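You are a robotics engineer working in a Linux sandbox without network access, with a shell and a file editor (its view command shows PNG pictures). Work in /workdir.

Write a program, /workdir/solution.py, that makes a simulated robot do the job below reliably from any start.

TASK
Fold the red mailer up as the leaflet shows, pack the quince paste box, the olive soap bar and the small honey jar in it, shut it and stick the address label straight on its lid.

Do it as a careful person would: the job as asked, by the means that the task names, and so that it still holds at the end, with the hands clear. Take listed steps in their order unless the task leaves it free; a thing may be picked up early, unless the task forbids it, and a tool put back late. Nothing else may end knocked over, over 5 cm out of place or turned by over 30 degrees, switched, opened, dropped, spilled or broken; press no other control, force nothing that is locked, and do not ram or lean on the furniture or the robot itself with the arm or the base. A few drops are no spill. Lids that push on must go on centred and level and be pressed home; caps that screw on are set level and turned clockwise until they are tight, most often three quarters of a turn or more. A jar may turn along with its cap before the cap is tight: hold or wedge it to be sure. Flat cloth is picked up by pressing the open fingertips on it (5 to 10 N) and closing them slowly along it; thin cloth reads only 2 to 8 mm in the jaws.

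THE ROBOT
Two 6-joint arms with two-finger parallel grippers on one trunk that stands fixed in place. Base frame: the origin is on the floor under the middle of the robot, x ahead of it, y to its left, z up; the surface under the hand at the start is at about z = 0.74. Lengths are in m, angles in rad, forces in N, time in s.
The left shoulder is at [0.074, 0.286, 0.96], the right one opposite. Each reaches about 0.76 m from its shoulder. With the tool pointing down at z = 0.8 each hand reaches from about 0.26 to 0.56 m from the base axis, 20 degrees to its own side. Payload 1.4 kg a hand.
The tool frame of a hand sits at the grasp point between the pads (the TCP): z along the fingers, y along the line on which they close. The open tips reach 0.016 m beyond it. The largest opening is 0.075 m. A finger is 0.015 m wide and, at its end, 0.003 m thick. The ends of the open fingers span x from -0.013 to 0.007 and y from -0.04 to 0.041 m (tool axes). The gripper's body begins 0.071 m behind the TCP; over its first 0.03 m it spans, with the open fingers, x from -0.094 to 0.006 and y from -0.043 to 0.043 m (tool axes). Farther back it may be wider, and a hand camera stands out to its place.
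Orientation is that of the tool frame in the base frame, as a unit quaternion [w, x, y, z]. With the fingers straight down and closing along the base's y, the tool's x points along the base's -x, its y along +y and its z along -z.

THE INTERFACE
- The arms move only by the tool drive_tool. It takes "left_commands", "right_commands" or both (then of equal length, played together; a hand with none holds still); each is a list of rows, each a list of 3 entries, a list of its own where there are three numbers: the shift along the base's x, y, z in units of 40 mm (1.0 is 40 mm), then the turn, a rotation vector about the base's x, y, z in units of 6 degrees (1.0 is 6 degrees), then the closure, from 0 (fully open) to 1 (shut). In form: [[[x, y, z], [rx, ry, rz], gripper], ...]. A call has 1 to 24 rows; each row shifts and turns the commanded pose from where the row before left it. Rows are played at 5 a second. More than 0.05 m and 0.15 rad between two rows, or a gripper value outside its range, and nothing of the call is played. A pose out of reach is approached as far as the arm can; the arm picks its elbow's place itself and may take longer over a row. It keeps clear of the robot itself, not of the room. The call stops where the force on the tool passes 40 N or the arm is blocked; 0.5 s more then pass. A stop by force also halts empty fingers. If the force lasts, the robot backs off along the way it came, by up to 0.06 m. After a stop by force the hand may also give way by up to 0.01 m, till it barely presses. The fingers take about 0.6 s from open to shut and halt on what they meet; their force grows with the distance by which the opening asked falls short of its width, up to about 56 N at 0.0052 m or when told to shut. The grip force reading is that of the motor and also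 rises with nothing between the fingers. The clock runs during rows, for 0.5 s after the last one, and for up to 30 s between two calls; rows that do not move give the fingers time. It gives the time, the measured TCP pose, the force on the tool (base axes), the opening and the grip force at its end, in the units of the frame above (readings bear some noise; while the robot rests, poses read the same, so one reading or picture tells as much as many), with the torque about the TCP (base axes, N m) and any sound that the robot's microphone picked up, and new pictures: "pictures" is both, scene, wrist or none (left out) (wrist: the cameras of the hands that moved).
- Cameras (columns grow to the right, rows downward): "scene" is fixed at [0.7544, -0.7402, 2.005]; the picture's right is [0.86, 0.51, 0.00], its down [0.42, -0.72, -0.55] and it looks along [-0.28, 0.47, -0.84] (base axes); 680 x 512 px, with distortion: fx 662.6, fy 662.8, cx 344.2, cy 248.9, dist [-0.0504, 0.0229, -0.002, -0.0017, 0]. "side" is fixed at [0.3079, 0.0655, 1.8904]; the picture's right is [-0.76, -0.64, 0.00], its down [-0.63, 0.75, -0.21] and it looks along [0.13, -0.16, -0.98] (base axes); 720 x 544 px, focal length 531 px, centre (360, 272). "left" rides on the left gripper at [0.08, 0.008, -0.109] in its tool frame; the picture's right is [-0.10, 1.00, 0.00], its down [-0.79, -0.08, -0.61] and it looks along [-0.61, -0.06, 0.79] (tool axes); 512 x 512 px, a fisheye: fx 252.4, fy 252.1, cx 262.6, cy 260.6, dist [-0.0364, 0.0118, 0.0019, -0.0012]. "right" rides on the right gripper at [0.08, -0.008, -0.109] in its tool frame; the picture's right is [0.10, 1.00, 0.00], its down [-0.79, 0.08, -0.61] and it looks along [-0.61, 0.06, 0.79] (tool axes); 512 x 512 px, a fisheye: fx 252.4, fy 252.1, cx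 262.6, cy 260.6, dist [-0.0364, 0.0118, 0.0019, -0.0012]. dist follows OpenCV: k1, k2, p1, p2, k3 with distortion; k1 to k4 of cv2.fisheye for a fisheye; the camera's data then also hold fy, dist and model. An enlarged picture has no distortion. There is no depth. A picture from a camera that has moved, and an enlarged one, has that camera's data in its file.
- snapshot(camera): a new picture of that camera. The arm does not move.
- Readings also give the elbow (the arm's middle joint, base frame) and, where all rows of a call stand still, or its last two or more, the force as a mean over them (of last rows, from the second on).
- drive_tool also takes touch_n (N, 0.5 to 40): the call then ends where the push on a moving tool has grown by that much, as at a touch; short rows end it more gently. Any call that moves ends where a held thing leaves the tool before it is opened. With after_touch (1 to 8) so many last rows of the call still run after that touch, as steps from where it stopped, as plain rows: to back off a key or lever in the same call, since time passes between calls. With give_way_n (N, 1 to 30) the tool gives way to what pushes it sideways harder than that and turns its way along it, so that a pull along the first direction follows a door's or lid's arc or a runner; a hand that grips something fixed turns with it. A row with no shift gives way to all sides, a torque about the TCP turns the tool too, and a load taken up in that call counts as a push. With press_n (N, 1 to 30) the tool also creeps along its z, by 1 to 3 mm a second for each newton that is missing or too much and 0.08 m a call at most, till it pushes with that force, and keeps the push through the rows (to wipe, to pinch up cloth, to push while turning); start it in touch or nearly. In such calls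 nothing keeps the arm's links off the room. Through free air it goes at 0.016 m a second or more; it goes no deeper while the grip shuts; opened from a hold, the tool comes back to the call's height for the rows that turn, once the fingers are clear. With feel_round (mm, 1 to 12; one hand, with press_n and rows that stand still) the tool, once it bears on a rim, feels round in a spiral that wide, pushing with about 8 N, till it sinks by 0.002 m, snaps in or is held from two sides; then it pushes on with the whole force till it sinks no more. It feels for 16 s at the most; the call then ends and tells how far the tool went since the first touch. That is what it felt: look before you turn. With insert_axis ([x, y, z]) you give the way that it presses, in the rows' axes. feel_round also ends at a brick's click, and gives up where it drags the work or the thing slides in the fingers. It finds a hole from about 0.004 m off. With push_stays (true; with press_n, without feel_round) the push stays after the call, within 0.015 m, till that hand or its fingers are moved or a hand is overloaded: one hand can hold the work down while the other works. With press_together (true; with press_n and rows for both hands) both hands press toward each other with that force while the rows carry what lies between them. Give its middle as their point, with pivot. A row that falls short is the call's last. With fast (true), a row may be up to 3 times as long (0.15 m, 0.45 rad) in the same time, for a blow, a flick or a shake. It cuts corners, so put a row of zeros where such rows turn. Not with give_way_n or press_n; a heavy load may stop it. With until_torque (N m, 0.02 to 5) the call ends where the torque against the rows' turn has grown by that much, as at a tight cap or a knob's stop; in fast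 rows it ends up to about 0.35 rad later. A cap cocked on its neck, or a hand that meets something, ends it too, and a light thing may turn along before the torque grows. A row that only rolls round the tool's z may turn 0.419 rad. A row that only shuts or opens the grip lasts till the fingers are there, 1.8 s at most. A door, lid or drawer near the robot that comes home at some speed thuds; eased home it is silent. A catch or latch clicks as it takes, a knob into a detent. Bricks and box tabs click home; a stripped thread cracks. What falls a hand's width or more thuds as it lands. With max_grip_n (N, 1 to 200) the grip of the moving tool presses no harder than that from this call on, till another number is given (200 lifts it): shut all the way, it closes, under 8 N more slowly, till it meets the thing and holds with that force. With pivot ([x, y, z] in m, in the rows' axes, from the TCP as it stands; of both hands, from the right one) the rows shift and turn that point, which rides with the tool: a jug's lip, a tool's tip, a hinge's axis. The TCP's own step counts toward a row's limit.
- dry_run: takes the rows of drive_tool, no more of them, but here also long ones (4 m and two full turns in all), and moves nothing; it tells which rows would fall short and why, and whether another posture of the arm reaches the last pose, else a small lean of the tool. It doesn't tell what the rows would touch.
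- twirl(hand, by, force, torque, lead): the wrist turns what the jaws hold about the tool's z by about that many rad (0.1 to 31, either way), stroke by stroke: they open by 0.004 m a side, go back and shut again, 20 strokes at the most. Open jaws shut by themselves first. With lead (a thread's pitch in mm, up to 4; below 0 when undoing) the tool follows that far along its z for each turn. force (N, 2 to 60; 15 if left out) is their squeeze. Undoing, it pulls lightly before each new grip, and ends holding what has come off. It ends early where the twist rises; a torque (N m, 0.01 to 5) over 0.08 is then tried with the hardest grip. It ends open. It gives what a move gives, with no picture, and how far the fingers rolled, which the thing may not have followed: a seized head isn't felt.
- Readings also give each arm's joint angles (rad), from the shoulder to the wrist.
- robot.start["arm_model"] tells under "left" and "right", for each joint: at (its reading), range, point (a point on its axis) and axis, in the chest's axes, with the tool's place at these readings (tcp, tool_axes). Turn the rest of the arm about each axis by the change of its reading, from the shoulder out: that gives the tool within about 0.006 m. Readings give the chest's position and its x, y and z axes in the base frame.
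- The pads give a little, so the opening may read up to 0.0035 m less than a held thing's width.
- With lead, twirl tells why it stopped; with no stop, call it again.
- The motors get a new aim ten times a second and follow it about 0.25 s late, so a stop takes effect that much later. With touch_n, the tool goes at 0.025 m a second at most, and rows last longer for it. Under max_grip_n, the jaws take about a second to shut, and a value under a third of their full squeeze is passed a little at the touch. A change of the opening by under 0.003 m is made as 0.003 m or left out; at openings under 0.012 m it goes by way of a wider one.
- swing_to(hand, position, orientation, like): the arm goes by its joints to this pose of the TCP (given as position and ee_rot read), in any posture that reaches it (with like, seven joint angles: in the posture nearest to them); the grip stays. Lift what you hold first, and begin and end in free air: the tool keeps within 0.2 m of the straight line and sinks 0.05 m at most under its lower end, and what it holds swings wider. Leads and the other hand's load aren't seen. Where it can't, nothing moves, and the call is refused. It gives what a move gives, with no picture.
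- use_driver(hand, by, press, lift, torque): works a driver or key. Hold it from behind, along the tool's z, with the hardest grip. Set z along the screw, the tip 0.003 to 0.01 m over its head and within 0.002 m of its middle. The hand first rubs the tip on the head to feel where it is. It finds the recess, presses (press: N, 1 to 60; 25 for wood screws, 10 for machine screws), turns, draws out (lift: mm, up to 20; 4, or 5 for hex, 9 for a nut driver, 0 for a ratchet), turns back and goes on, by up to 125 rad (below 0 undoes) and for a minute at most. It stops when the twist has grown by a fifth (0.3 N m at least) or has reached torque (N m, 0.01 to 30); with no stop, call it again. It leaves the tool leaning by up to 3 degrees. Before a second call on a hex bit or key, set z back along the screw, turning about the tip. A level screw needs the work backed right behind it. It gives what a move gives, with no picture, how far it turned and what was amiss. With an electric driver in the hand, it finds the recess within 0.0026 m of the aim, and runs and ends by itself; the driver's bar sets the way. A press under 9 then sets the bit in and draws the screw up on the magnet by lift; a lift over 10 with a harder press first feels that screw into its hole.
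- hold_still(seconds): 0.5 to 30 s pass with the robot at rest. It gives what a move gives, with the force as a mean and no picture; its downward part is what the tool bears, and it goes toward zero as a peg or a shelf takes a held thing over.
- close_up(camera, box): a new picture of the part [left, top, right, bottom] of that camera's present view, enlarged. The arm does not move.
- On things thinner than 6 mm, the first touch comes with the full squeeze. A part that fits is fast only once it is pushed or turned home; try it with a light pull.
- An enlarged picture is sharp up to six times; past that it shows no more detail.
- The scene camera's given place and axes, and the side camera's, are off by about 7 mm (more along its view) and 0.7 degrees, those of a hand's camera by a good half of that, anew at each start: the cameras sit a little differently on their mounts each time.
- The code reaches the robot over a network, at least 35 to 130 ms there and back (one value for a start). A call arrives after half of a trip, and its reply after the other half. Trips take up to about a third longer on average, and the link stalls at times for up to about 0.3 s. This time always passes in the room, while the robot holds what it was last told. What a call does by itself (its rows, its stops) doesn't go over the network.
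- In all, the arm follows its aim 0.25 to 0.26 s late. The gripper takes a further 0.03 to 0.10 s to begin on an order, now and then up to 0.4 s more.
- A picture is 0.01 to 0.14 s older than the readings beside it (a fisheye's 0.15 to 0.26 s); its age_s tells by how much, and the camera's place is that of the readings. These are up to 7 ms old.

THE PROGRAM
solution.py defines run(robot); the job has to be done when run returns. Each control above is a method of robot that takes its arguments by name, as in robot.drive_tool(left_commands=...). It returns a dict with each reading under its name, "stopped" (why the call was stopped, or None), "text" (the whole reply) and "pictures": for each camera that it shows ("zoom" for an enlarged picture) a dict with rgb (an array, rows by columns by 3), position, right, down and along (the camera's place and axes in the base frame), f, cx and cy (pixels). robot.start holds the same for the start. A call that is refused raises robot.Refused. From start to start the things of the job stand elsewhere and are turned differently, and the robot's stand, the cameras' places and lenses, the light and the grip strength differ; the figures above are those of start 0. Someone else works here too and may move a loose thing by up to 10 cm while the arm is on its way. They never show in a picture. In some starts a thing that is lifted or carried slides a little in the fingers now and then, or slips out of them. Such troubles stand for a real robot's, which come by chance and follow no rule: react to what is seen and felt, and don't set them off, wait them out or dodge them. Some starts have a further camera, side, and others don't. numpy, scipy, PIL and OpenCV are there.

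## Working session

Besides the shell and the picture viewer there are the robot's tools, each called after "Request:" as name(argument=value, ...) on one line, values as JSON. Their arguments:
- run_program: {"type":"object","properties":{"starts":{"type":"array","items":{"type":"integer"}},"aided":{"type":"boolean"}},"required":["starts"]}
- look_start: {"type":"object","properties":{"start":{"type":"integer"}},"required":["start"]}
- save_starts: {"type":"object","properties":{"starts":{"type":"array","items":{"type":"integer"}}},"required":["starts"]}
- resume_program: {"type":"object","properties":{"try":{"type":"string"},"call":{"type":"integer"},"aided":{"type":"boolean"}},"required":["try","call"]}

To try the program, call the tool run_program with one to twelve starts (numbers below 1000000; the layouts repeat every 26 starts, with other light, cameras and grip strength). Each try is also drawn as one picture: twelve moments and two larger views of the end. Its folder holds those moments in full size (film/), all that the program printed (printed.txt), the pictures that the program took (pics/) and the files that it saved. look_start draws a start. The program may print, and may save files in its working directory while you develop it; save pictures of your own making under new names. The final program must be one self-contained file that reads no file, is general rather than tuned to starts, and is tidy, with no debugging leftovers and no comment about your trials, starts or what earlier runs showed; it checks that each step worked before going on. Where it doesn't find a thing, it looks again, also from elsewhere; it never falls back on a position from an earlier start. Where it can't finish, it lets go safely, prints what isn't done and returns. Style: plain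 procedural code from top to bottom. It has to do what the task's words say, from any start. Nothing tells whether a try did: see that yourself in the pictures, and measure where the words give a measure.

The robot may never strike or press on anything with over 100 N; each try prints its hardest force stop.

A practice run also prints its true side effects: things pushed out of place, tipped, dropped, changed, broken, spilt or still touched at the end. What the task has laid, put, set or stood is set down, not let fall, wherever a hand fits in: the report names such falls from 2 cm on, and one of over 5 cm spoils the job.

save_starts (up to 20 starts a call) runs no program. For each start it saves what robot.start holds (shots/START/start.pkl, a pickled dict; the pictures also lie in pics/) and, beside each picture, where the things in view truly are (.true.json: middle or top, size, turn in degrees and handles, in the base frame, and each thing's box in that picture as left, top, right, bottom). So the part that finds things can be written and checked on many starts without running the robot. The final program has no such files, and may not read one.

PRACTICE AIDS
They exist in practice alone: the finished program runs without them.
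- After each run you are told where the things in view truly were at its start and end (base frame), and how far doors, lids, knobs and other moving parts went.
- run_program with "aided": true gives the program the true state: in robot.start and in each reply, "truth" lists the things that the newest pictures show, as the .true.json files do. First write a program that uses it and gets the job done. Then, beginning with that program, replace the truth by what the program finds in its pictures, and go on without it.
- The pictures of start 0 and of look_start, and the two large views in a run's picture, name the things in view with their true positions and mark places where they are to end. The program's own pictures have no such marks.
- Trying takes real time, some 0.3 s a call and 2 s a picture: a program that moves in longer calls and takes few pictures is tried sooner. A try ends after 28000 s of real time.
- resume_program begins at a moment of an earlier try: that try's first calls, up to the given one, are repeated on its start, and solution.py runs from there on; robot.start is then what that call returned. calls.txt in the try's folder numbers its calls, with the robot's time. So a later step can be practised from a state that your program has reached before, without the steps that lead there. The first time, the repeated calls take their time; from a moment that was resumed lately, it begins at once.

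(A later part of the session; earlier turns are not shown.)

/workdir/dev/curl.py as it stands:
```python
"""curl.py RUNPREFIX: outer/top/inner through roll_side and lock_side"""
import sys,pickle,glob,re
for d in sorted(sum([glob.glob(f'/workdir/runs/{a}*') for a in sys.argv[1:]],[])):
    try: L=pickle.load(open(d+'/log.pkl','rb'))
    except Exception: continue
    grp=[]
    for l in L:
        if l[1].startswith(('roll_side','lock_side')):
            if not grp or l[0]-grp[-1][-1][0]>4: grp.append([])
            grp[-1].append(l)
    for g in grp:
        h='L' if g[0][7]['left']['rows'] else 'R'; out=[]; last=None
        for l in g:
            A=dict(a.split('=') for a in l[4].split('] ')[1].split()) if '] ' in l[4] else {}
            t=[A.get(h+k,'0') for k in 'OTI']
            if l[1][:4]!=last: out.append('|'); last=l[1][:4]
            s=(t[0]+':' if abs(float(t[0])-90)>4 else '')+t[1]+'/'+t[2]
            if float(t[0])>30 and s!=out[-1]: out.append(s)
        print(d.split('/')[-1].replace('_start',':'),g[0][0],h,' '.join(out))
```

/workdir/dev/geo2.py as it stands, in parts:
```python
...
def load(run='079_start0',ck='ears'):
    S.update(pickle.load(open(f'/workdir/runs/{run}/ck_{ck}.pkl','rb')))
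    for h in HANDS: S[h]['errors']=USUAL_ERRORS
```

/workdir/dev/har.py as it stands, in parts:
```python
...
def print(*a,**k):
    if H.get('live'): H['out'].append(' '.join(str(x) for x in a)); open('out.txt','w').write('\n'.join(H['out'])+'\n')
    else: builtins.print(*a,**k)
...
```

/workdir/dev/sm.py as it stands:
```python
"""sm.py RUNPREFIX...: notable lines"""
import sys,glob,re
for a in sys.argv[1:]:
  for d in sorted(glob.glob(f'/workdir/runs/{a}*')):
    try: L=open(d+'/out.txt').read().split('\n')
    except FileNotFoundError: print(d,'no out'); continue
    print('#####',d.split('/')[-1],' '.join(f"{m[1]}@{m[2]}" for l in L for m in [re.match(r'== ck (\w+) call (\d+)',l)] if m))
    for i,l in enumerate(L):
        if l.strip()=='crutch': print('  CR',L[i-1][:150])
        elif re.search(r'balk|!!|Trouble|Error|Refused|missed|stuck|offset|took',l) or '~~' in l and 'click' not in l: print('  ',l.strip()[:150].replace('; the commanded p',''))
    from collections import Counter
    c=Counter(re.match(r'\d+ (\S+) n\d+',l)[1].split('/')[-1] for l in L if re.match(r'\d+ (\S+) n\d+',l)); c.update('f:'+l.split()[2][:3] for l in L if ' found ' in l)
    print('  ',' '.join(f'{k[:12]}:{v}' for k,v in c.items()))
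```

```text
truly, parts that move: red mailer left front ear turns from 90 (shut) to 0 (open) degrees: -0 at the start, -76.6 to 166.5 on the way, 89.6 at the end; red mailer front wall turns from 90 (shut) to 0 (open) degrees: 0 at the start, 0 to 160.5 on the way, 89.4 at the end; red mailer left outer wall turns from 90 (shut) to 0 (open) degrees: 0 at the start, -0.3 to 90.5 on the way, 89.6 at the end; red mailer left wall top turns from 90 (shut) to 0 (open) degrees: 0 at the start, -1.4 to 99.1 on the way, 94.2 at the end; red mailer left inner wall turns from 90 (shut) to 0 (open) degrees: 0 at the start, 0 to 109.8 on the way, 85.2 at the end; red mailer right front ear turns from 90 (shut) to 0 (open) degrees: -0 at the start, -71.7 to 160.2 on the way, 89.5 at the end; red mailer right wall top turns from 90 (shut) to 0 (open) degrees: 0 at the start, 0 to 99.7 on the way, 94.2 at the end; red mailer right outer wall turns from 90 (shut) to 0 (open) degrees: 0 at the start, -0.1 to 90.4 on the way, 89.6 at the end
done label

start 6: the program ran to its end; ended at 1431 s after 751 calls; force stops 0; side effects: none; picture: runs/090_start6/film.png
truly, at the start (base frame, m): red mailer middle [0.38, -0.051, 0.741], turned -84.0 degrees; quince paste box middle [0.555, 0.309, 0.749], turned 170.0 degrees; red mailer inside top [0.384, -0.051, 0.743], turned -84.0 degrees; olive soap bar middle [0.338, 0.341, 0.749], turned 68.0 degrees; small honey jar middle [0.404, -0.472, 0.759], turned -104.0 degrees; address label middle [0.532, -0.446, 0.815], turned -114.0 degrees; red mailer left front ear middle [0.276, 0.062, 0.741], turned to -0.0 degrees (shut 90.0, open 0.0); red mailer right inner wall middle [0.4, -0.249, 0.741], turned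 to 0.0 degrees (shut 90.0, open 0.0); red mailer right wall top middle [0.397, -0.215, 0.741], turned to 0.0 degrees (shut 90.0, open 0.0); red mailer right outer wall middle [0.393, -0.18, 0.741], turned to 0.0 degrees (shut 90.0, open 0.0); red mailer right front ear middle [0.301, -0.182, 0.741], turned to -0.0 degrees (shut 90.0, open 0.0); red mailer left outer wall middle [0.367, 0.078, 0.741], turned to 0.0 degrees (shut 90.0, open 0.0); red mailer left wall top middle [0.363, 0.113, 0.741], turned to 0.0 degrees (shut 90.0, open 0.0); red mailer left inner wall middle [0.36, 0.147, 0.741], turned to 0.0 degrees (shut 90.0, open 0.0); red mailer front wall middle [0.288, -0.06, 0.741], turned to 0.0 degrees (shut 90.0, open 0.0); red mailer right back ear middle [0.484, -0.163, 0.741], turned to 0.0 degrees (shut 90.0, open 0.0)
truly, at the end (base frame, m): red mailer middle [0.435, 0.017, 0.741], turned -88.0 degrees; quince paste box middle [0.437, 0.061, 0.752], turned -178.0 degrees; red mailer inside top [0.439, 0.017, 0.743], turned -88.0 degrees; olive soap bar middle [0.42, -0.008, 0.752], turned -87.0 degrees; small honey jar middle [0.468, -0.026, 0.762], turned -74.0 degrees; address label middle [0.434, 0.015, 0.804], turned -88.0 degrees; red mailer left wall top middle [0.433, 0.112, 0.804], turned to 94.0 degrees (shut 90.0, open 0.0); red mailer left front ear middle [0.398, 0.111, 0.772], turned to 89.7 degrees (shut 90.0, open 0.0); red mailer left outer wall middle [0.433, 0.115, 0.773], turned to 89.6 degrees (shut 90.0, open 0.0); red mailer left lid wing middle [0.434, 0.104, 0.779], turned to 89.0 degrees (shut 90.0, open 0.0); red mailer left inner wall middle [0.433, 0.108, 0.773], turned to 85.3 degrees (shut 90.0, open 0.0); red mailer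 left back ear middle [0.466, 0.113, 0.771], turned to 89.6 degrees (shut 90.0, open 0.0); red mailer right wall top middle [0.438, -0.078, 0.804], turned to 94.2 degrees (shut 90.0, open 0.0); red mailer right front ear middle [0.404, -0.079, 0.772], turned to 89.6 degrees (shut 90.0, open 0.0); red mailer right outer wall middle [0.438, -0.082, 0.773], turned to 89.6 degrees (shut 90.0, open 0.0); red mailer right inner wall middle [0.438, -0.075, 0.773], turned to 85.2 degrees (shut 90.0, open 0.0)
truly, parts that move: red mailer left front ear turns from 90 (shut) to 0 (open) degrees: -0 at the start, -78.4 to 168.6 on the way, 89.7 at the end; red mailer right inner wall turns from 90 (shut) to 0 (open) degrees: 0 at the start, 0 to 104.2 on the way, 85.2 at the end; red mailer right wall top turns from 90 (shut) to 0 (open) degrees: 0 at the start, -0.5 to 99.3 on the way, 94.2 at the end; red mailer right outer wall turns from 90 (shut) to 0 (open) degrees: 0 at the start, -0.3 to 90.4 on the way, 89.6 at the end; red mailer right front ear turns from 90 (shut) to 0 (open) degrees: -0 at the start, -76.6 to 165.5 on the way, 89.6 at the end; red mailer left outer wall turns from 90 (shut) to 0 (open) degrees: 0 at the start, -0.1 to 90.4 on the way, 89.6 at the end; red mailer left wall top turns from 90 (shut) to 0 (open) degrees: 0 at the start, -0.5 to 99.3 on the way, 94 at the end; red mailer left inner wall turns from 90 (shut) to 0 (open) degrees: 0 at the start, 0 to 105 on the way, 85.3 at the end
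done label

start 7: the program ran to its end; ended at 1438 s after 773 calls; force stops 0; side effects: none; picture: runs/090_start7/film.png
truly, at the start (base frame, m): red mailer middle [0.542, -0.159, 0.741], turned 87.0 degrees; quince paste box middle [0.308, 0.205, 0.749], turned -162.0 degrees; red mailer inside top [0.538, -0.158, 0.743], turned 87.0 degrees; olive soap bar middle [0.444, 0.292, 0.749], turned -176.0 degrees; small honey jar middle [0.346, -0.325, 0.759], turned -85.0 degrees; address label middle [0.515, -0.49, 0.815], turned -86.0 degrees; red mailer left lid wing middle [0.351, -0.258, 0.741], turned to 0.0 degrees (shut 90.0, open 0.0); red mailer tuck flap middle [0.271, -0.142, 0.741], turned to -0.0 degrees (shut 90.0, open 0.0); red mailer lid middle [0.358, -0.148, 0.741], turned to -0.0 degrees (shut 90.0, open 0.0); red mailer right lid wing middle [0.364, -0.037, 0.741], turned to 0.0 degrees (shut 90.0, open 0.0); red mailer left back ear middle [0.444, -0.275, 0.741], turned to 0.0 degrees (shut 90.0, open 0.0); red mailer back wall middle [0.449, -0.153, 0.741], turned to -0.0 degrees (shut 90.0, open 0.0); red mailer right back ear middle [0.458, -0.031, 0.741], turned to 0.0 degrees (shut 90.0, open 0.0); red mailer left outer wall middle [0.535, -0.288, 0.741], turned to 0.0 degrees (shut 90.0, open 0.0); red mailer left wall top middle [0.533, -0.323, 0.741], turned to 0.0 degrees (shut 90.0, open 0.0); red mailer left inner wall middle [0.531, -0.357, 0.741], turned to 0.0 degrees (shut 90.0, open 0.0)
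truly, at the end (base frame, m): red mailer middle [0.432, 0.013, 0.741], turned -55.0 degrees; quince paste box middle [0.41, 0.05, 0.752], turned -144.0 degrees; red mailer inside top [0.435, 0.016, 0.743], turned -55.0 degrees; olive soap bar middle [0.437, -0.023, 0.752], turned 126.0 degrees; small honey jar middle [0.488, -0.005, 0.762], turned -31.0 degrees; address label middle [0.433, 0.012, 0.804], turned -53.0 degrees; red mailer left wall top middle [0.378, 0.091, 0.804], turned to 94.6 degrees (shut 90.0, open 0.0); red mailer left back ear middle [0.405, 0.11, 0.771], turned to 89.6 degrees (shut 90.0, open 0.0); red mailer left outer wall middle [0.376, 0.094, 0.773], turned to 89.6 degrees (shut 90.0, open 0.0); red mailer left lid wing middle [0.383, 0.085, 0.779], turned to 89.0 degrees (shut 90.0, open 0.0); red mailer left inner wall middle [0.38, 0.088, 0.773], turned to 84.7 degrees (shut 90.0, open 0.0); red mailer left front ear middle [0.35, 0.072, 0.772], turned to 89.6 degrees (shut 90.0, open 0.0); red mailer right front ear middle [0.459, -0.084, 0.772], turned to 89.5 degrees (shut 90.0, open 0.0); red mailer right wall top middle [0.487, -0.065, 0.804], turned to 93.8 degrees (shut 90.0, open 0.0); red mailer right outer wall middle [0.489, -0.067, 0.773], turned to 89.6 degrees (shut 90.0, open 0.0); red mailer front wall middle [0.381, -0.022, 0.773], turned to 89.4 degrees (shut 90.0, open 0.0)
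truly, parts that move: red mailer left lid wing turns from 90 (shut) to 0 (open) degrees: 0 at the start, -1.5 to 130.5 on the way, 89 at the end; red mailer tuck flap turns from 90 (shut) to 0 (open) degrees: -0 at the start, -0 to 115.4 on the way, 88.1 at the end; red mailer lid turns from 90 (shut) to 0 (open) degrees: -0 at the start, -20.2 to 91.4 on the way, 91.4 at the end; red mailer right lid wing turns from 90 (shut) to 0 (open) degrees: 0 at the start, 0 to 130.1 on the way, 89 at the end; red mailer left back ear turns from 90 (shut) to 0 (open) degrees: 0 at the start, -78.9 to 152 on the way, 89.6 at the end; red mailer back wall turns from 90 (shut) to 0 (open) degrees: -0 at the start, -0.1 to 161.3 on the way, 90.8 at the end; red mailer right back ear turns from 90 (shut) to 0 (open) degrees: 0 at the start, -78.9 to 154.3 on the way, 89.6 at the end; red mailer left outer wall turns from 90 (shut) to 0 (open) degrees: 0 at the start, -0.1 to 90.5 on the way, 89.6 at the end
done label

start 8: the program ran to its end; ended at 1504 s after 817 calls; force stops 0; side effects: none; picture: runs/090_start8/film.png
truly, at the start (base frame, m): red mailer middle [0.508, -0.128, 0.741], turned 87.0 degrees; quince paste box middle [0.355, 0.26, 0.749], turned 117.0 degrees; red mailer inside top [0.504, -0.128, 0.743], turned 87.0 degrees; olive soap bar middle [0.458, 0.299, 0.749], turned 117.0 degrees; small honey jar middle [0.291, -0.481, 0.759], turned 89.0 degrees; address label middle [0.378, -0.458, 0.815], turned -102.0 degrees; red mailer left back ear middle [0.41, -0.246, 0.741], turned to 0.0 degrees (shut 90.0, open 0.0); red mailer left lid wing middle [0.317, -0.23, 0.741], turned to 0.0 degrees (shut 90.0, open 0.0); red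 mailer right lid wing middle [0.328, -0.009, 0.741], turned to 0.0 degrees (shut 90.0, open 0.0); red mailer left wall top middle [0.5, -0.293, 0.741], turned to 0.0 degrees (shut 90.0, open 0.0); red mailer left inner wall middle [0.498, -0.327, 0.741], turned to 0.0 degrees (shut 90.0, open 0.0); label feeder middle [0.417, -0.466, 0.777], turned -102.0 degrees; red mailer left outer wall middle [0.502, -0.258, 0.741], turned to 0.0 degrees (shut 90.0, open 0.0); red mailer right back ear middle [0.422, -0.001, 0.741], turned to 0.0 degrees (shut 90.0, open 0.0); red mailer tuck flap middle [0.236, -0.115, 0.741], turned to -0.0 degrees (shut 90.0, open 0.0); red mailer back wall middle [0.415, -0.124, 0.741], turned to -0.0 degrees (shut 90.0, open 0.0)
truly, at the end (base frame, m): red mailer middle [0.444, 0.015, 0.741], turned -56.0 degrees; quince paste box middle [0.419, 0.052, 0.752], turned -145.0 degrees; red mailer inside top [0.447, 0.017, 0.743], turned -56.0 degrees; olive soap bar middle [0.445, -0.019, 0.752], turned 125.0 degrees; small honey jar middle [0.495, 0.0, 0.762], turned -87.0 degrees; address label middle [0.446, 0.011, 0.804], turned -55.0 degrees; label feeder middle [0.417, -0.466, 0.777], turned -102.0 degrees; red mailer left wall top middle [0.391, 0.094, 0.804], turned to 94.2 degrees (shut 90.0, open 0.0); red mailer left back ear middle [0.419, 0.113, 0.771], turned to 89.6 degrees (shut 90.0, open 0.0); red mailer left outer wall middle [0.389, 0.097, 0.773], turned to 89.6 degrees (shut 90.0, open 0.0); red mailer left lid wing middle [0.396, 0.088, 0.779], turned to 89.0 degrees (shut 90.0, open 0.0); red mailer left inner wall middle [0.393, 0.091, 0.773], turned to 85.2 degrees (shut 90.0, open 0.0); red mailer left front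 ear middle [0.362, 0.075, 0.772], turned to 89.7 degrees (shut 90.0, open 0.0); red mailer right front ear middle [0.469, -0.083, 0.772], turned to 89.5 degrees (shut 90.0, open 0.0); red mailer right wall top middle [0.497, -0.064, 0.805], turned to 89.8 degrees (shut 90.0, open 0.0); red mailer right outer wall middle [0.499, -0.067, 0.773], turned to 89.6 degrees (shut 90.0, open 0.0)
truly, parts that move: red mailer left back ear turns from 90 (shut) to 0 (open) degrees: 0 at the start, -77.8 to 148.6 on the way, 89.6 at the end; red mailer left lid wing turns from 90 (shut) to 0 (open) degrees: 0 at the start, -1.8 to 127.2 on the way, 89 at the end; red mailer right lid wing turns from 90 (shut) to 0 (open) degrees: 0 at the start, 0 to 130.8 on the way, 89 at the end; red mailer left wall top turns from 90 (shut) to 0 (open) degrees: 0 at the start, -0.5 to 99.2 on the way, 94.2 at the end; red mailer left inner wall turns from 90 (shut) to 0 (open) degrees: 0 at the start, 0 to 108.3 on the way, 85.2 at the end; red mailer left outer wall turns from 90 (shut) to 0 (open) degrees: 0 at the start, -0.2 to 90.4 on the way, 89.6 at the end; red mailer right back ear turns from 90 (shut) to 0 (open) degrees: 0 at the start, -77.8 to 147.7 on the way, 89.6 at the end; red mailer tuck flap turns from 90 (shut) to 0 (open) degrees: -0 at the start, -0 to 116.1 on the way, 88.1 at the end
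done label

start 10: the program ran to its end; ended at 1557 s after 815 calls; force stops 0; side effects: none; picture: runs/090_start10/film.png
truly, at the start (base frame, m): red mailer middle [0.536, -0.037, 0.741], turned 135.0 degrees; quince paste box middle [0.523, 0.334, 0.749], turned 30.0 degrees; red mailer inside top [0.534, -0.04, 0.743], turned 135.0 degrees; olive soap bar middle [0.349, 0.268, 0.749], turned 70.0 degrees; small honey jar middle [0.338, -0.325, 0.759], turned -6.0 degrees; address label middle [0.462, -0.442, 0.815], turned -67.0 degrees; red mailer tuck flap middle [0.344, -0.23, 0.741], turned to -0.0 degrees (shut 90.0, open 0.0); red mailer lid middle [0.406, -0.168, 0.741], turned to -0.0 degrees (shut 90.0, open 0.0); red mailer right lid wing middle [0.327, -0.09, 0.741], turned to 0.0 degrees (shut 90.0, open 0.0); red mailer left lid wing middle [0.483, -0.247, 0.741], turned to 0.0 degrees (shut 90.0, open 0.0); red mailer back wall middle [0.471, -0.103, 0.741], turned to -0.0 degrees (shut 90.0, open 0.0); red mailer right back ear middle [0.385, -0.016, 0.741], turned to 0.0 degrees (shut 90.0, open 0.0); red mailer right inner wall middle [0.396, 0.103, 0.741], turned to 0.0 degrees (shut 90.0, open 0.0); red mailer left back ear middle [0.558, -0.189, 0.741], turned to 0.0 degrees (shut 90.0, open 0.0); red mailer right wall top middle [0.42, 0.079, 0.741], turned to 0.0 degrees (shut 90.0, open 0.0); label feeder middle [0.499, -0.426, 0.777], turned -67.0 degrees
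truly, at the end (base frame, m): red mailer middle [0.431, 0.014, 0.741], turned -52.0 degrees; quince paste box middle [0.405, 0.049, 0.752], turned 39.0 degrees; olive soap bar middle [0.433, -0.017, 0.752], turned 128.0 degrees; small honey jar middle [0.486, 0.002, 0.762], turned 7.0 degrees; address label middle [0.425, 0.011, 0.804], turned -51.0 degrees; red mailer left wall top middle [0.373, 0.089, 0.804], turned to 94.5 degrees (shut 90.0, open 0.0); red mailer left back ear middle [0.4, 0.11, 0.771], turned to 89.6 degrees (shut 90.0, open 0.0); red mailer left outer wall middle [0.371, 0.092, 0.773], turned to 89.6 degrees (shut 90.0, open 0.0); label feeder middle [0.499, -0.426, 0.777], turned -67.0 degrees; red mailer left lid wing middle [0.378, 0.084, 0.779], turned to 89.0 degrees (shut 90.0, open 0.0); red mailer left inner wall middle [0.375, 0.086, 0.773], turned to 84.8 degrees (shut 90.0, open 0.0); red mailer left front ear middle [0.346, 0.068, 0.772], turned to 89.6 degrees (shut 90.0, open 0.0); red mailer right front ear middle [0.462, -0.082, 0.772], turned to 89.5 degrees (shut 90.0, open 0.0); red mailer right wall top middle [0.489, -0.061, 0.804], turned to 94.1 degrees (shut 90.0, open 0.0); red mailer lid middle [0.432, 0.014, 0.802], turned to 91.5 degrees (shut 90.0, open 0.0); red mailer front wall middle [0.382, -0.024, 0.773], turned to 89.4 degrees (shut 90.0, open 0.0)
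truly, parts that move: red mailer tuck flap turns from 90 (shut) to 0 (open) degrees: -0 at the start, -0 to 109.1 on the way, 88.1 at the end; red mailer lid turns from 90 (shut) to 0 (open) degrees: -0 at the start, -19.9 to 91.5 on the way, 91.5 at the end; red mailer right lid wing turns from 90 (shut) to 0 (open) degrees: 0 at the start, 0 to 130.4 on the way, 89 at the end; red mailer left lid wing turns from 90 (shut) to 0 (open) degrees: 0 at the start, -1.4 to 130.2 on the way, 89 at the end; red mailer back wall turns from 90 (shut) to 0 (open) degrees: -0 at the start, -0.2 to 160.7 on the way, 90.7 at the end; red mailer right back ear turns from 90 (shut) to 0 (open) degrees: 0 at the start, -77.2 to 153.6 on the way, 89.6 at the end; red mailer right inner wall turns from 90 (shut) to 0 (open) degrees: 0 at the start, 0 to 106.9 on the way, 85.2 at the end; red mailer left back ear turns from 90 (shut) to 0 (open) degrees: 0 at the start, -77.2 to 147.9 on the way, 89.6 at the end
done label

start 11: the program ran to its end; ended at 1089 s after 609 calls; force stops 1, the hardest at 40 N; side effects: none; picture: runs/090_start11/film.png
truly, at the start (base frame, m): red mailer middle [0.368, -0.014, 0.741], turned 132.0 degrees; quince paste box middle [0.593, 0.25, 0.749], turned -162.0 degrees; red mailer inside top [0.365, -0.017, 0.743], turned 132.0 degrees; olive soap bar middle [0.313, 0.327, 0.749], turned 32.0 degrees; small honey jar middle [0.545, -0.261, 0.759], turned -147.0 degrees; address label middle [0.344, -0.366, 0.815], turned -111.0 degrees; red mailer left back ear middle [0.382, -0.167, 0.741], turned to 0.0 degrees (shut 90.0, open 0.0); red mailer left lid wing middle [0.304, -0.22, 0.741], turned to 0.0 degrees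 (shut 90.0, open 0.0); red mailer back wall middle [0.299, -0.077, 0.741], turned to -0.0 degrees (shut 90.0, open 0.0); red mailer lid middle [0.231, -0.138, 0.741], turned to -0.0 degrees (shut 90.0, open 0.0); red mailer left outer wall middle [0.455, -0.111, 0.741], turned to 0.0 degrees (shut 90.0, open 0.0); red mailer left wall top middle [0.478, -0.137, 0.741], turned to 0.0 degrees (shut 90.0, open 0.0); label feeder middle [0.382, -0.381, 0.777], turned -111.0 degrees; red mailer left inner wall middle [0.501, -0.162, 0.741], turned to 0.0 degrees (shut 90.0, open 0.0); red mailer right front ear middle [0.354, 0.138, 0.741], turned to -0.0 degrees (shut 90.0, open 0.0); red mailer right outer wall middle [0.281, 0.082, 0.741], turned to 0.0 degrees (shut 90.0, open 0.0)
truly, at the end (base frame, m): red mailer middle [0.473, 0.038, 0.741], turned -90.0 degrees; quince paste box middle [0.587, 0.379, 0.749], turned -179.0 degrees; red mailer inside top [0.477, 0.038, 0.743], turned -90.0 degrees; olive soap bar middle [0.311, 0.376, 0.749], turned 1.0 degrees; small honey jar middle [0.545, -0.361, 0.759], turned 178.0 degrees; address label middle [0.344, -0.366, 0.815], turned -111.0 degrees; label feeder middle [0.382, -0.381, 0.777], turned -111.0 degrees; red mailer left inner wall middle [0.473, 0.191, 0.791], turned to 33.3 degrees (shut 90.0, open 0.0); red mailer left wall top middle [0.473, 0.199, 0.758], turned to 62.0 degrees (shut 90.0, open 0.0); red mailer left front ear middle [0.44, 0.132, 0.771], turned to 92.5 degrees (shut 90.0, open 0.0); red mailer left lid wing middle [0.541, 0.149, 0.865], turned to -1.5 degrees (shut 90.0, open 0.0); red mailer left outer wall middle [0.473, 0.168, 0.748], turned to 11.7 degrees (shut 90.0, open 0.0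); red mailer right inner wall middle [0.473, -0.159, 0.751], turned to 16.4 degrees (shut 90.0, open 0.0); red mailer left back ear middle [0.506, 0.136, 0.771], turned to 85.3 degrees (shut 90.0, open 0.0); red mailer right wall top middle [0.473, -0.126, 0.742], turned to -0.0 degrees (shut 90.0, open 0.0); red mailer right front ear middle [0.44, -0.057, 0.771], turned to 88.2 degrees (shut 90.0, open 0.0)
truly, parts that move: red mailer left back ear turns from 90 (shut) to 0 (open) degrees: 0 at the start, -78.9 to 151.3 on the way, 85.3 at the end; red mailer left lid wing turns from 90 (shut) to 0 (open) degrees: 0 at the start, -1.8 to 0 on the way, -1.5 at the end; red mailer back wall turns from 90 (shut) to 0 (open) degrees: -0 at the start, -0.5 to 161.3 on the way, 91.6 at the end; red mailer lid turns from 90 (shut) to 0 (open) degrees: -0 at the start, -20.7 to 9.8 on the way, -8.7 at the end; red mailer left outer wall turns from 90 (shut) to 0 (open) degrees: 0 at the start, 0 to 90.4 on the way, 11.7 at the end; red mailer left wall top turns from 90 (shut) to 0 (open) degrees: 0 at the start, -0.5 to 112.4 on the way, 62 at the end; red mailer left inner wall turns from 90 (shut) to 0 (open) degrees: 0 at the start, -0.1 to 61.6 on the way, 33.3 at the end; red mailer right front ear turns from 90 (shut) to 0 (open) degrees: -0 at the start, -77 to 157.4 on the way, 88.2 at the end
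Trouble('the left wall does not lock')

start 14: the program ran to its end; ended at 1395 s after 714 calls; force stops 0; side effects: none; picture: runs/090_start14/film.png
truly, at the start (base frame, m): red mailer middle [0.464, -0.036, 0.741], turned -51.0 degrees; quince paste box middle [0.427, 0.401, 0.749], turned 155.0 degrees; red mailer inside top [0.467, -0.033, 0.743], turned -51.0 degrees; olive soap bar middle [0.647, 0.26, 0.749], turned 31.0 degrees; small honey jar middle [0.362, -0.438, 0.759], turned -132.0 degrees; address label middle [0.49, -0.37, 0.815], turned -88.0 degrees; red mailer left inner wall middle [0.337, 0.118, 0.741], turned to 0.0 degrees (shut 90.0, open 0.0); red mailer left wall top middle [0.359, 0.092, 0.741], turned to 0.0 degrees (shut 90.0, open 0.0); red mailer left outer wall middle [0.381, 0.065, 0.741], turned to 0.0 degrees (shut 90.0, open 0.0); red mailer left front ear middle [0.315, 0.001, 0.741], turned to -0.0 degrees (shut 90.0, open 0.0); red mailer left back ear middle [0.457, 0.117, 0.741], turned to 0.0 degrees (shut 90.0, open 0.0); red mailer front wall middle [0.392, -0.095, 0.741], turned to 0.0 degrees (shut 90.0, open 0.0); red mailer right front ear middle [0.471, -0.189, 0.741], turned to -0.0 degrees (shut 90.0, open 0.0); red mailer left lid wing middle [0.537, 0.167, 0.741], turned to 0.0 degrees (shut 90.0, open 0.0); red mailer back wall middle [0.536, 0.023, 0.741], turned to -0.0 degrees (shut 90.0, open 0.0); red mailer right outer wall middle [0.546, -0.136, 0.741], turned to 0.0 degrees (shut 90.0, open 0.0)
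truly, at the end (base frame, m): red mailer middle [0.43, 0.02, 0.741], turned -89.0 degrees; quince paste box middle [0.43, 0.064, 0.752], turned -178.0 degrees; red mailer inside top [0.434, 0.02, 0.743], turned -89.0 degrees; olive soap bar middle [0.412, -0.003, 0.752], turned -89.0 degrees; small honey jar middle [0.465, -0.024, 0.762], turned -108.0 degrees; address label middle [0.423, 0.019, 0.804], turned -90.0 degrees; red mailer left wall top middle [0.428, 0.115, 0.804], turned to 94.4 degrees (shut 90.0, open 0.0); red mailer left front ear middle [0.394, 0.114, 0.772], turned to 89.7 degrees (shut 90.0, open 0.0); red mailer left outer wall middle [0.428, 0.119, 0.773], turned to 89.6 degrees (shut 90.0, open 0.0); label feeder middle [0.53, -0.369, 0.777], turned -88.0 degrees; red mailer left lid wing middle [0.429, 0.107, 0.779], turned to 89.0 degrees (shut 90.0, open 0.0); red mailer left inner wall middle [0.428, 0.111, 0.773], turned to 84.9 degrees (shut 90.0, open 0.0); red mailer right wall top middle [0.432, -0.075, 0.804], turned to 93.1 degrees (shut 90.0, open 0.0); red mailer left back ear middle [0.462, 0.116, 0.771], turned to 89.6 degrees (shut 90.0, open 0.0); red mailer right front ear middle [0.397, -0.076, 0.772], turned to 89.5 degrees (shut 90.0, open 0.0); red mailer right outer wall middle [0.432, -0.078, 0.773], turned to 89.6 degrees (shut 90.0, open 0.0)
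truly, parts that move: red mailer left inner wall turns from 90 (shut) to 0 (open) degrees: 0 at the start, 0 to 108.4 on the way, 84.9 at the end; red mailer left wall top turns from 90 (shut) to 0 (open) degrees: 0 at the start, -1.3 to 99.2 on the way, 94.4 at the end; red mailer left outer wall turns from 90 (shut) to 0 (open) degrees: 0 at the start, 0 to 90.4 on the way, 89.6 at the end; red mailer left front ear turns from 90 (shut) to 0 (open) degrees: -0 at the start, -77.8 to 167.9 on the way, 89.7 at the end; red mailer left back ear turns from 90 (shut) to 0 (open) degrees: 0 at the start, -77.9 to 146.1 on the way, 89.6 at the end; red mailer front wall turns from 90 (shut) to 0 (open) degrees: 0 at the start, 0 to 160.9 on the way, 89.4 at the end; red mailer right front ear turns from 90 (shut) to 0 (open) degrees: -0 at the start, -77.8 to 160.3 on the way, 89.5 at the end; red mailer left lid wing turns from 90 (shut) to 0 (open) degrees: 0 at the start, -1.5 to 130 on the way, 89 at the end
done label

start 15: the program ran to its end; ended at 1460 s after 766 calls; force stops 0; side effects: none; picture: runs/090_start15/film.png
truly, at the start (base frame, m): red mailer middle [0.404, 0.01, 0.741], turned 118.0 degrees; quince paste box middle [0.309, 0.451, 0.749], turned -111.0 degrees; red mailer inside top [0.4, 0.008, 0.743], turned 118.0 degrees; olive soap bar middle [0.422, 0.314, 0.749], turned 2.0 degrees; small honey jar middle [0.341, -0.347, 0.759], turned 15.0 degrees; address label middle [0.441, -0.369, 0.815], turned -98.0 degrees; red mailer left back ear middle [0.379, -0.141, 0.741], turned to 0.0 degrees (shut 90.0, open 0.0); red mailer right inner wall middle [0.311, 0.186, 0.741], turned to 0.0 degrees (shut 90.0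, open 0.0); red mailer right wall top middle [0.327, 0.156, 0.741], turned to 0.0 degrees (shut 90.0, open 0.0); red mailer left lid wing middle [0.291, -0.174, 0.741], turned to 0.0 degrees (shut 90.0, open 0.0); red mailer right outer wall middle [0.343, 0.125, 0.741], turned to 0.0 degrees (shut 90.0, open 0.0); red mailer right front ear middle [0.428, 0.161, 0.741], turned to -0.0 degrees (shut 90.0, open 0.0); red mailer left outer wall middle [0.464, -0.106, 0.741], turned to 0.0 degrees (shut 90.0, open 0.0); red mailer left wall top middle [0.48, -0.136, 0.741], turned to 0.0 degrees (shut 90.0, open 0.0); red mailer left inner wall middle [0.496, -0.167, 0.741], turned to 0.0 degrees (shut 90.0, open 0.0); red mailer back wall middle [0.321, -0.034, 0.741], turned to -0.0 degrees (shut 90.0, open 0.0)
truly, at the end (base frame, m): red mailer middle [0.428, 0.016, 0.741], turned -88.0 degrees; quince paste box middle [0.429, 0.059, 0.752], turned 175.0 degrees; red mailer inside top [0.432, 0.017, 0.743], turned -88.0 degrees; olive soap bar middle [0.411, -0.008, 0.752], turned -87.0 degrees; small honey jar middle [0.463, -0.019, 0.762], turned 57.0 degrees; address label middle [0.428, 0.018, 0.804], turned -87.0 degrees; label feeder middle [0.481, -0.374, 0.777], turned -98.0 degrees; red mailer left wall top middle [0.424, 0.111, 0.804], turned to 94.2 degrees (shut 90.0, open 0.0); red mailer left front ear middle [0.39, 0.11, 0.772], turned to 89.7 degrees (shut 90.0, open 0.0); red mailer left outer wall middle [0.424, 0.115, 0.773], turned to 89.6 degrees (shut 90.0, open 0.0); red mailer left lid wing middle [0.425, 0.104, 0.779], turned to 89.0 degrees (shut 90.0, open 0.0); red mailer left inner wall middle [0.424, 0.108, 0.773], turned to 85.2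 degrees (shut 90.0, open 0.0); red mailer left back ear middle [0.458, 0.113, 0.771], turned to 89.6 degrees (shut 90.0, open 0.0); red mailer right wall top middle [0.432, -0.079, 0.804], turned to 94.2 degrees (shut 90.0, open 0.0); red mailer right front ear middle [0.398, -0.08, 0.772], turned to 89.5 degrees (shut 90.0, open 0.0); red mailer right outer wall middle [0.432, -0.082, 0.773], turned to 89.6 degrees (shut 90.0, open 0.0)
truly, parts that move: red mailer left back ear turns from 90 (shut) to 0 (open) degrees: 0 at the start, -78.5 to 150.3 on the way, 89.6 at the end; red mailer right inner wall turns from 90 (shut) to 0 (open) degrees: 0 at the start, 0 to 108.7 on the way, 85.2 at the end; red mailer right wall top turns from 90 (shut) to 0 (open) degrees: 0 at the start, -0.5 to 99.3 on the way, 94.2 at the end; red mailer left lid wing turns from 90 (shut) to 0 (open) degrees: 0 at the start, -1.9 to 129.7 on the way, 89 at the end; red mailer right outer wall turns from 90 (shut) to 0 (open) degrees: 0 at the start, 0 to 90.4 on the way, 89.6 at the end; red mailer right front ear turns from 90 (shut) to 0 (open) degrees: -0 at the start, -77 to 161.3 on the way, 89.5 at the end; red mailer left outer wall turns from 90 (shut) to 0 (open) degrees: 0 at the start, -0.1 to 90.5 on the way, 89.6 at the end; red mailer left wall top turns from 90 (shut) to 0 (open) degrees: 0 at the start, -0.6 to 99.3 on the way, 94.2 at the end
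done label
```

```bash
cd /workdir; cp dev/prog.py dev/prog_090.py; python3 dev/sm.py 090 | grep -v 'offset\|took' | cut -c1-175; python3 dev/curl.py 090_start11
```

```text
##### 090_start1 cal@42 clear@88 walls@228 ears@336 sides@482 packed@606 shut@694 label@777 z@777
   !! call 154 lift_edge:1329 row 5 (right hand): the held thing left the tool; the commanded
   !! call 170 lift_edge:1329 row 5 (left hand): the held thing left the tool
   !! call 254 lift_edge:1329 row 5 (left hand): the held thing left the tool
   !! call 415 lock_side:1614 row 4 (left hand): the force on the tool passed its limit at 40  [[0.2, 0.6, 1.1], [-0.5, -0.5, 1.6]]
   !! call 416 lock_side:1614 ght hand): the held thing left the toolose is n
   balk 417 lock_side:1614 the arm was held up
   !! call 493 pick_up:1050 row 3 (left hand): the held thing left the tool
   777 stuck [430.6  16.5   0. ] label [423.  14. 804.] y-89.0 t2 z[0.802, 0.806] n777 [422 16 -89] F=8
   clear_the_ta:1 move_blank:4 bend_front:1 bend_tuck:1 raise_back_w:1 raise_front_:1 carry:3 bend_inner_w:2 hold_base:6 fold_ears:2 fold_side:2 lock_sides:1 pack:3 hold_rim:3
##### 090_start10 cal@40 clear@104 walls@330 ears@450 sides@560 packed@648 shut@736 label@815 z@815
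   edge missed
   edge missed
   !! call 278 lift_edge:1329 row 5 (left hand): the held thing left the tool
   edge missed
   !! call 525 roll_side:1593 row 3 (right hand): the held thing left the tool; the commanded
   815 stuck [430.3  16.7  39. ] label [425.  11. 804.] y-51.0 t2 z[0.802, 0.806] n815 [431 14 -52] F=8
   clear_the_ta:1 move_blank:10 bend_front:1 bend_tuck:2 raise_back_w:1 raise_front_:1 carry:3 bend_inner_w:3 hold_base:5 fold_ears:2 fold_side:2 pack:3 hold_rim:3 crease_wing
##### 090_start11 cal@45 clear@132 walls@390 ears@494 z@609
   edge missed
   !! call 334 lift_edge:1328 row 4 (left hand): the held thing left the tool
   !! call 416 lift_edge:1329 row 5 (left hand): the held thing left the tool
   !! call 538 roll_side:1593 row 2 (left hand): the held thing left the tool
   !! call 542 lock_side:1605 row 7 (left hand): the force on the tool passed its limit at 40  [[-0.8, -0.3, 1.7], [-0.4, -0.4, 1.7]]
   balk 544 lock_side:1605 the arm was held up
   carry_out:2087>lock_sides:2058>persist:1239 Trouble('the left wall does not lock')
   clear_the_ta:1 move_blank:12 bend_front:2 bend_tuck:1 raise_back_w:1 raise_front_:1 carry:3 bend_inner_w:2 hold_base:5 fold_ears:2 lock_sides:1 fold_side:1 f:qui:2 f:oli:2 
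##### 090_start14 cal@42 clear@107 walls@213 ears@317 sides@445 packed@538 shut@629 label@714 z@714
   edge missed
   !! call 159 lift_edge:1329 row 5 (left hand): the held thing left the tool
   !! call 238 lift_edge:1329 row 5 (left hand): the held thing left the tool
   !! call 360 roll_side:1593 row 2 (left hand): the held thing left the tool
   !! call 416 roll_side:1593 row 2 (right hand): the held thing left the tool; the commanded
   !! call 554 let_go_of_rim:1711 row 6 (right hand): the held thing left the tool; the commanded
   714 stuck [423.4  16.5   0. ] label [423.  19. 804.] y-90.0 t2 z[0.802, 0.806] n714 [430 20 -89] F=8
   clear_the_ta:1 move_blank:2 bend_front:1 bend_tuck:1 raise_back_w:1 raise_front_:1 carry:4 bend_inner_w:2 hold_base:5 fold_ears:2 fold_side:2 pack:3 hold_rim:3 crease_wing:
##### 090_start15 cal@44 clear@90 walls@287 ears@387 sides@511 packed@604 shut@692 label@766 z@766
   edge missed
   !! call 223 lift_edge:1329 row 5 (left hand): the held thing left the tool
   !! call 430 roll_side:1593 row 2 (left hand): the held thing left the tool
   766 stuck [428.1  20.9   3. ] label [428.  18. 804.] y-87.0 t2 z[0.803, 0.806] n766 [428 16 -88] F=8
   clear_the_ta:1 move_blank:8 bend_front:1 bend_tuck:1 raise_back_w:1 raise_front_:1 carry:4 bend_inner_w:2 hold_base:5 fold_ears:2 fold_side:2 pack:3 hold_rim:3 crease_wing:
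##### 090_start3 cal@41 clear@89 walls@262 ears@378 sides@491 packed@602 shut@689 label@775 z@775
   edge missed
   !! call 206 lift_edge:1329 row 5 (left hand): the held thing left the tool
   !! call 289 lift_edge:1329 row 5 (left hand): the held thing left the tool
   !! call 308 lift_edge:1329 row 5 (right hand): the held thing left the tool; the commanded
   !! call 456 roll_side:1593 row 2 (right hand): the held thing left the tool; the commanded
   775 stuck [416.7  19.    0. ] label [428.  23. 804.] y-89.0 t2 z[0.803, 0.806] n775 [433 22 -89] F=8
   clear_the_ta:1 move_blank:6 bend_front:1 bend_tuck:2 raise_back_w:1 raise_front_:1 carry:3 bend_inner_w:2 hold_base:5 fold_ears:2 fold_side:2 pack:3 hold_rim:3 crease_wing:
##### 090_start5 cal@43 clear@104 walls@251 ears@365 sides@537 packed@623 shut@714 label@836 z@836
   edge missed
   edge missed
   edge missed
   !! call 666 let_go_of_rim:1711 row 7 (left hand): the held thing left the tool
   balk 748 lay_label:1979 the label is not in the fingers
   836 stuck [426.7  17.1   1.5] label [433.  15. 804.] y-88.0 t2 z[0.803, 0.806] n836 [437 15 -88] F=8
   clear_the_ta:1 move_blank:5 bend_front:1 bend_tuck:1 raise_back_w:1 raise_front_:1 carry:4 bend_inner_w:3 hold_base:6 fold_ears:2 fold_side:3 pack:3 hold_rim:3 crease_wing:
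##### 090_start6 cal@46 clear@110 walls@270 ears@373 sides@493 packed@587 shut@675 label@751 z@751
   edge missed
   edge missed
   !! call 218 lift_edge:1329 row 5 (left hand): the held thing left the tool
   !! call 452 roll_side:1593 row 3 (right hand): the held thing left the tool; the commanded
   !! call 480 carry:1452 left hand out of reach, approached as far as the arm can: row 1 (row 1: the arm can't take that pose from this posture; short b
   balk 481 carry:1452 the arm was held up
   751 stuck [430.3  18.3   2.2] label [434.  15. 804.] y-88.0 t2 z[0.803, 0.806] n751 [435 17 -88] F=8
   clear_the_ta:1 move_blank:5 bend_front:1 bend_tuck:2 raise_back_w:1 raise_front_:1 carry:2 bend_inner_w:2 hold_base:5 fold_ears:2 fold_side:2 lock_sides:1 pack:3 hold_rim:3
##### 090_start7 cal@41 clear@106 walls@281 ears@393 sides@514 packed@600 shut@687 label@773 z@773
   edge missed
   !! call 228 lift_edge:1329 row 5 (left hand): the held thing left the tool
   !! call 435 roll_side:1593 row 5 (left hand): the held thing left the tool
   !! call 439 roll_side:1593 row 2 (left hand): the held thing left the tool
   !! call 479 roll_side:1593 row 3 (right hand): the held thing left the tool; the commanded
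   773 stuck [432.8  13.   36. ] label [433.  12. 804.] y-53.0 t2 z[0.803, 0.806] n773 [432 13 -55] F=8
   clear_the_ta:1 move_blank:7 bend_front:1 bend_tuck:1 raise_back_w:1 raise_front_:1 carry:3 bend_inner_w:2 hold_base:5 fold_ears:2 fold_side:2 pack:3 hold_rim:3 crease_wing:
##### 090_start8 cal@44 clear@107 walls@305 ears@421 sides@536 packed@646 shut@737 label@817 z@817
   edge missed
   !! call 238 lift_edge:1329 row 5 (right hand): the held thing left the tool; the commanded
   edge missed
   !! call 332 lift_edge:1329 row 5 (left hand): the held thing left the tool
   !! call 351 lift_edge:1329 row 5 (right hand): the held thing left the tool; the commanded
   !! call 465 roll_side:1593 row 2 (left hand): the held thing left the tool
   !! call 662 let_go_of_rim:1711 row 7 (right hand): the held thing left the tool; the commanded
   817 stuck [427.6   7.1  33.8] label [446.  11. 804.] y-55.0 t2 z[0.803, 0.806] n817 [444 15 -56] F=8
   clear_the_ta:1 move_blank:8 bend_front:2 bend_tuck:1 raise_back_w:1 raise_front_:1 carry:3 bend_inner_w:2 hold_base:5 fold_ears:2 fold_side:2 pack:3 hold_rim:3 crease_wing:
090:11 527 L | 68:7/27 71:5/23 4/23 17/38 42/40 64/41 90/36 99/43 99/60 | 98/62
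090:11 582 L | |
```

```bash
cd /workdir; python3 dev/lg.py 090_start11 536 548 LO,LT,LI,box | cut -c1-130; python3 dev/lg.py 089_start4 428 433 RO,RT,RI,box | cut -c1-130;  python3 dev/lg.py 090_start1 407 418 LO,LT,LI,box | cut -c1-130; tail -8 runs/090_start11/out.txt | cut -c1-170
```

```text
536 roll_side l(-82 4 46)e(1 -10 -10)w39 r(58 -3 2)e(0 -5 -4)w0 LO=88 LT=90 LI=36 box=474 41 -89
537 roll_side l(-82 4 41)e(3 -11 -6)w29 LO=90 LT=99 LI=43
538 roll_side l(-87 6 39)e(6 -11 2)w20 r(57 0 8)e(-1 -1 1)w0 LI=60
541 roll_side r(57 -4 3)e(-0 -4 -3)w0 box=475 41 -89
542 lock_side l(-86 -6 8)e(-3 -10 0)w34 r(59 1 9)e(-1 0 -1)w0 LO=89 LT=98 LI=62
545 withdraw l(-83 -5 9)e(2 -0 1)w49 LT=96 LI=54 box=475 42 -89
546 withdraw l(-83 -14 65)e(1 6 3)w49 r(62 7 11)e(-1 1 2)w0 LO=80 LT=74 LI=42 box=466 46 -87
547 withdraw r(58 8 11)e(-1 1 2)w0 box=465 42 -86
548 stow 
428 roll_side l(-60 -5 3)e(-2 -5 -2)w0 r(78 4 58)e(1 -5 -5)w56 RO=90 RT=46 RI=52 box=466 44 -90
429 roll_side r(77 4 49)e(-1 -6 -4)w45 RT=62 RI=59
430 roll_side r(82 5 43)e(-5 -5 3)w30 RT=74 RI=67
431 roll_side r(86 6 39)e(-11 -3 7)w21 RT=85 RI=75 box=466 44 -89
432 lock_side l(-59 1 8)e(-1 -1 -1)w0 r(87 -3 6)e(2 -6 -2)w34 RO=89 RT=88 RI=73
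407 roll_side l(-60 -5 4)e(-1 -4 -1)w0 r(106 -7 75)e(-8 -8 -0)w49 LO=90 LT=93 LI=86 box=460 37 -91
408 roll_side r(91 -5 69)e(-7 -12 -2)w46 
409 roll_side r(85 -3 63)e(-7 -13 -3)w46 
410 roll_side r(84 1 54)e(-5 -12 -6)w43 
411 roll_side r(78 3 48)e(-8 -10 -5)w37 
412 roll_side r(80 3 43)e(-12 -8 1)w28 
413 roll_side r(85 5 40)e(-17 -5 8)w20 
414 lock_side l(-59 -2 7)e(0 -1 -1)w0 r(82 -7 7)e(-0 -7 -1)w35 
415 lock_side l(-51 -2 10)e(3 2 1)w0 r(89 -7 9)e(-8 -3 -0)w10 box=463 42 -91
418 withdraw r(89 -5 10)e(-0 0 0)w24 box=464 41 -92
  !! call 542 lock_side:1605 row 7 (left hand): the force on the tool passed its limit at 40  [[-0.8, -0.3, 1.7], [-0.4, -0.4, 1.7]]
  balk 544 lock_side:1605 the arm was held up
555 lock_sides n399 0.75 e(0 -1 -0.2) lf+5 LO+56 LT-64 LI-19 [465 42 -86] lf=90 lb=87 LO=52 LT=57 LI=34
566 fold_side/carry n448 0.76 e(2 0 -0.4) lf+6 LO+56 LT-64 LI-19 [473 39 -90] 
574 fold_side/hold_base n171 0.64 e(2 -0 -0.3) lf+6 [473 39 -90] B=90
608 fold_side n538 0.87 e(1 0 -0.3) LT-55 LI+52 [473 38 -90] lf=92 lb=85 LT=62 lid=-9
carry_out:2087>lock_sides:2058>persist:1239 Trouble('the left wall does not lock')
== ck z call 609 t=1088.7 real=1706
```

```bash
cd /workdir; python3 dev/lg.py 090_start11 574 588 LO,LT,LI,box | cut -c1-110; python3 dev/lg.py 090_start1 489 497 box | cut -c1-110; grep -n -B3 -A6 'balk 748' runs/090_start5/out.txt | cut -c1-150; python3 dev/lg.py 090_start6 474 482 box,F | cut -c1-110; grep 'call 480' runs/090_start6/out.txt | cut -c100-
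```

```text
575 stow r(58 -4 3)e(-1 -5 -4)w0 box=473 39 -90
576 seat_back_ l(-92 10 99)e(0 -3 -2)w44 LO=52 LT=57 LI=34
577 seat_back_ l(-108 25 50)e(-13 -8 10)w45 LO=20 LT=92 LI=37
578 seat_back_ l(-94 33 41)e(-0 1 1)w4 LO=8 LT=102 LI=55
579 seat_back_ l(-92 29 36)e(1 3 6)w4 LO=7 LI=58
580 seat_back_ l(-94 22 23)e(-1 -3 -6)w44 LT=112 LI=60
581 seat_back_ l(-90 20 106)e(2 7 4)w44 LT=63 LI=34
582 roll_side l(-253 9 50)e(-1 1 -2)w0 
583 roll_side l(-240 3 14)e(2 -4 0)w0 LO=25
584 roll_side l(-219 6 6)e(1 -2 -0)w0 
585 roll_side l(-120 2 96)e(8 -5 3)w0 LO=26
586 roll_side l(-128 2 90)e(16 -5 16)w52 LT=68 LI=43
587 roll_side l(-104 1 75)e(18 -8 12)w48 LT=89 LI=50
588 roll_side l(-92 4 58)e(15 -10 1)w45 LT=102 LI=53
489 pick_up l(-389 -1 36)e(1 0 0)w74 box=408 19 -91
490 pick_up 
491 pick_up l(-391 -1 8)e(-1 -0 0)w74 
492 pick_up 
493 pick_up l(-392 1 36)e(-2 1 2)w25 
496 pick_up 
497 pick_up l(-394 4 83)e(-3 4 4)w74 
66-734 offset [-2.2  3.  -7.2 -0.4] label [ 410. -524.  815.] y-121.0 t0 z[0.814, 0.816] n734
67-742 took (-1, 30) 0.0 label [ 411. -524.  815.] y-121.0 t0 z[0.814, 0.816] n742
68-748 offset None label [ 411. -524.  815.] y-121.0 t0 z[0.814, 0.816] n748
69:  balk 748 lay_label:1979 the label is not in the fingers
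70-759 stick_label n618 0.83 e(0 -0 -0.4) rf-7 [438 16 -88] 
71-762 found addres [ 408.9 -522.4  -30.8] e(-1 -1 -0.2)
72-766 offset [-0.4  2.6 -7.8  0.6] label [ 411. -524.  815.] y-121.0 t0 z[0.814, 0.816] n766
73-774 took (-1, 30) 0.0002 label [ 423. -529.  891.] y-120.0 t36 z[0.867, 0.916] n774
74-781 offset [ 7.2  0.8 -0.6] label [449.  22. 846.] y-88.0 t38 z[0.821, 0.872] n781
75-787 offset [12.2  1.  -0.4] label [442.  19. 847.] y-87.0 t37 z[0.822, 0.872] n787
474 carry l(1 -61 32)e(-0 -0 -1)w40 F=89 box=470 40 -90
475 carry F=90 box=471 40 -90
476 carry l(4 -63 35)e(2 3 2)w3 box=420 19 -90
477 carry box=418 19 -91
478 carry box=417 19 -91
479 carry l(5 -64 33)e(2 0 1)w3 
480 carry 
482 withdraw l(4 -63 34)e(0 0 0)w44 
e arm can't take that pose from this posture; short by 0.0 m and 0.07 rad)
```

```bash
cd /workdir; grep -h 'offset\|took' runs/090_*/out.txt | cut -c1-52 | paste -sd' ' | sed 's/label \[[^t]*t[0-9]*//g; s/ label \[[0-9. -]*//g' | sed 's/\([0-9]* offset \[[^]]*\]  *[0-9]* took\)/\n\1/g' | cut -c1-200; python3 - <<'E'
import pickle,numpy as np
np.set_printoptions(precision=2,suppress=True)
L=pickle.load(open('/workdir/runs/090_start6/log.pkl','rb')); C=pickle.load(open('/workdir/runs/090_start6/ck_z.pkl','rb'))
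print(C['left']['low'],C['left']['high'])
for l in L:
    if 476<=l[0]<=480: print(l[0],l[1],np.array(l[5])[[0,1,3,4,5,6]],l[7]['left']['sent'],l[7]['left']['trim'])
E
```

```text
714 offset [ 0.9  2.1 -6.2  0.4] ook (-1, 30) 0.0003  [ 7.2 -0.5 -1.4]  [ 5.5  0.  -0.5]  [-0.9  0.8 -1.9 -0.2] ook (1, 30) 0.0005  [ 6.5 -5.5 -0.5]  [ 6.  -4.2 -0.9]  [-0.9  1.7 -5.6  0. ] ook (-1, 3
[-2.58 -1.54  0.03 -1.54  0.03 -2.06] [3.02 2.06 3.05 1.54 3.11 2.06]
476 carry:1450 [ 0.79  0.61  1.77  0.48  1.4  -0.81] [ 0.8   0.59  1.79  0.48  1.41 -0.8 ] [ 0.  0.  0. -0. -0. -0.]
477 carry:1451 [ 0.79  0.61  1.78  0.49  1.4  -0.81] [ 0.8   0.59  1.8   0.51  1.38 -0.83] [ 0.   -0.    0.01 -0.    0.    0.  ]
478 carry:1451 [ 0.79  0.61  1.78  0.49  1.39 -0.82] [ 0.8   0.59  1.8   0.52  1.38 -0.83] [ 0.   -0.    0.01  0.   -0.   -0.  ]
479 carry:1451 [ 0.79  0.61  1.78  0.49  1.39 -0.81] [ 0.8   0.63  1.8   0.52  1.38 -0.8 ] [ 0.   -0.    0.01  0.01 -0.   -0.  ]
480 carry:1452 [ 0.79  0.61  1.78  0.49  1.4  -0.82] [ 0.8   0.63  1.8   0.52  1.38 -0.8 ] [ 0.   -0.    0.01  0.01 -0.   -0.  ]
```

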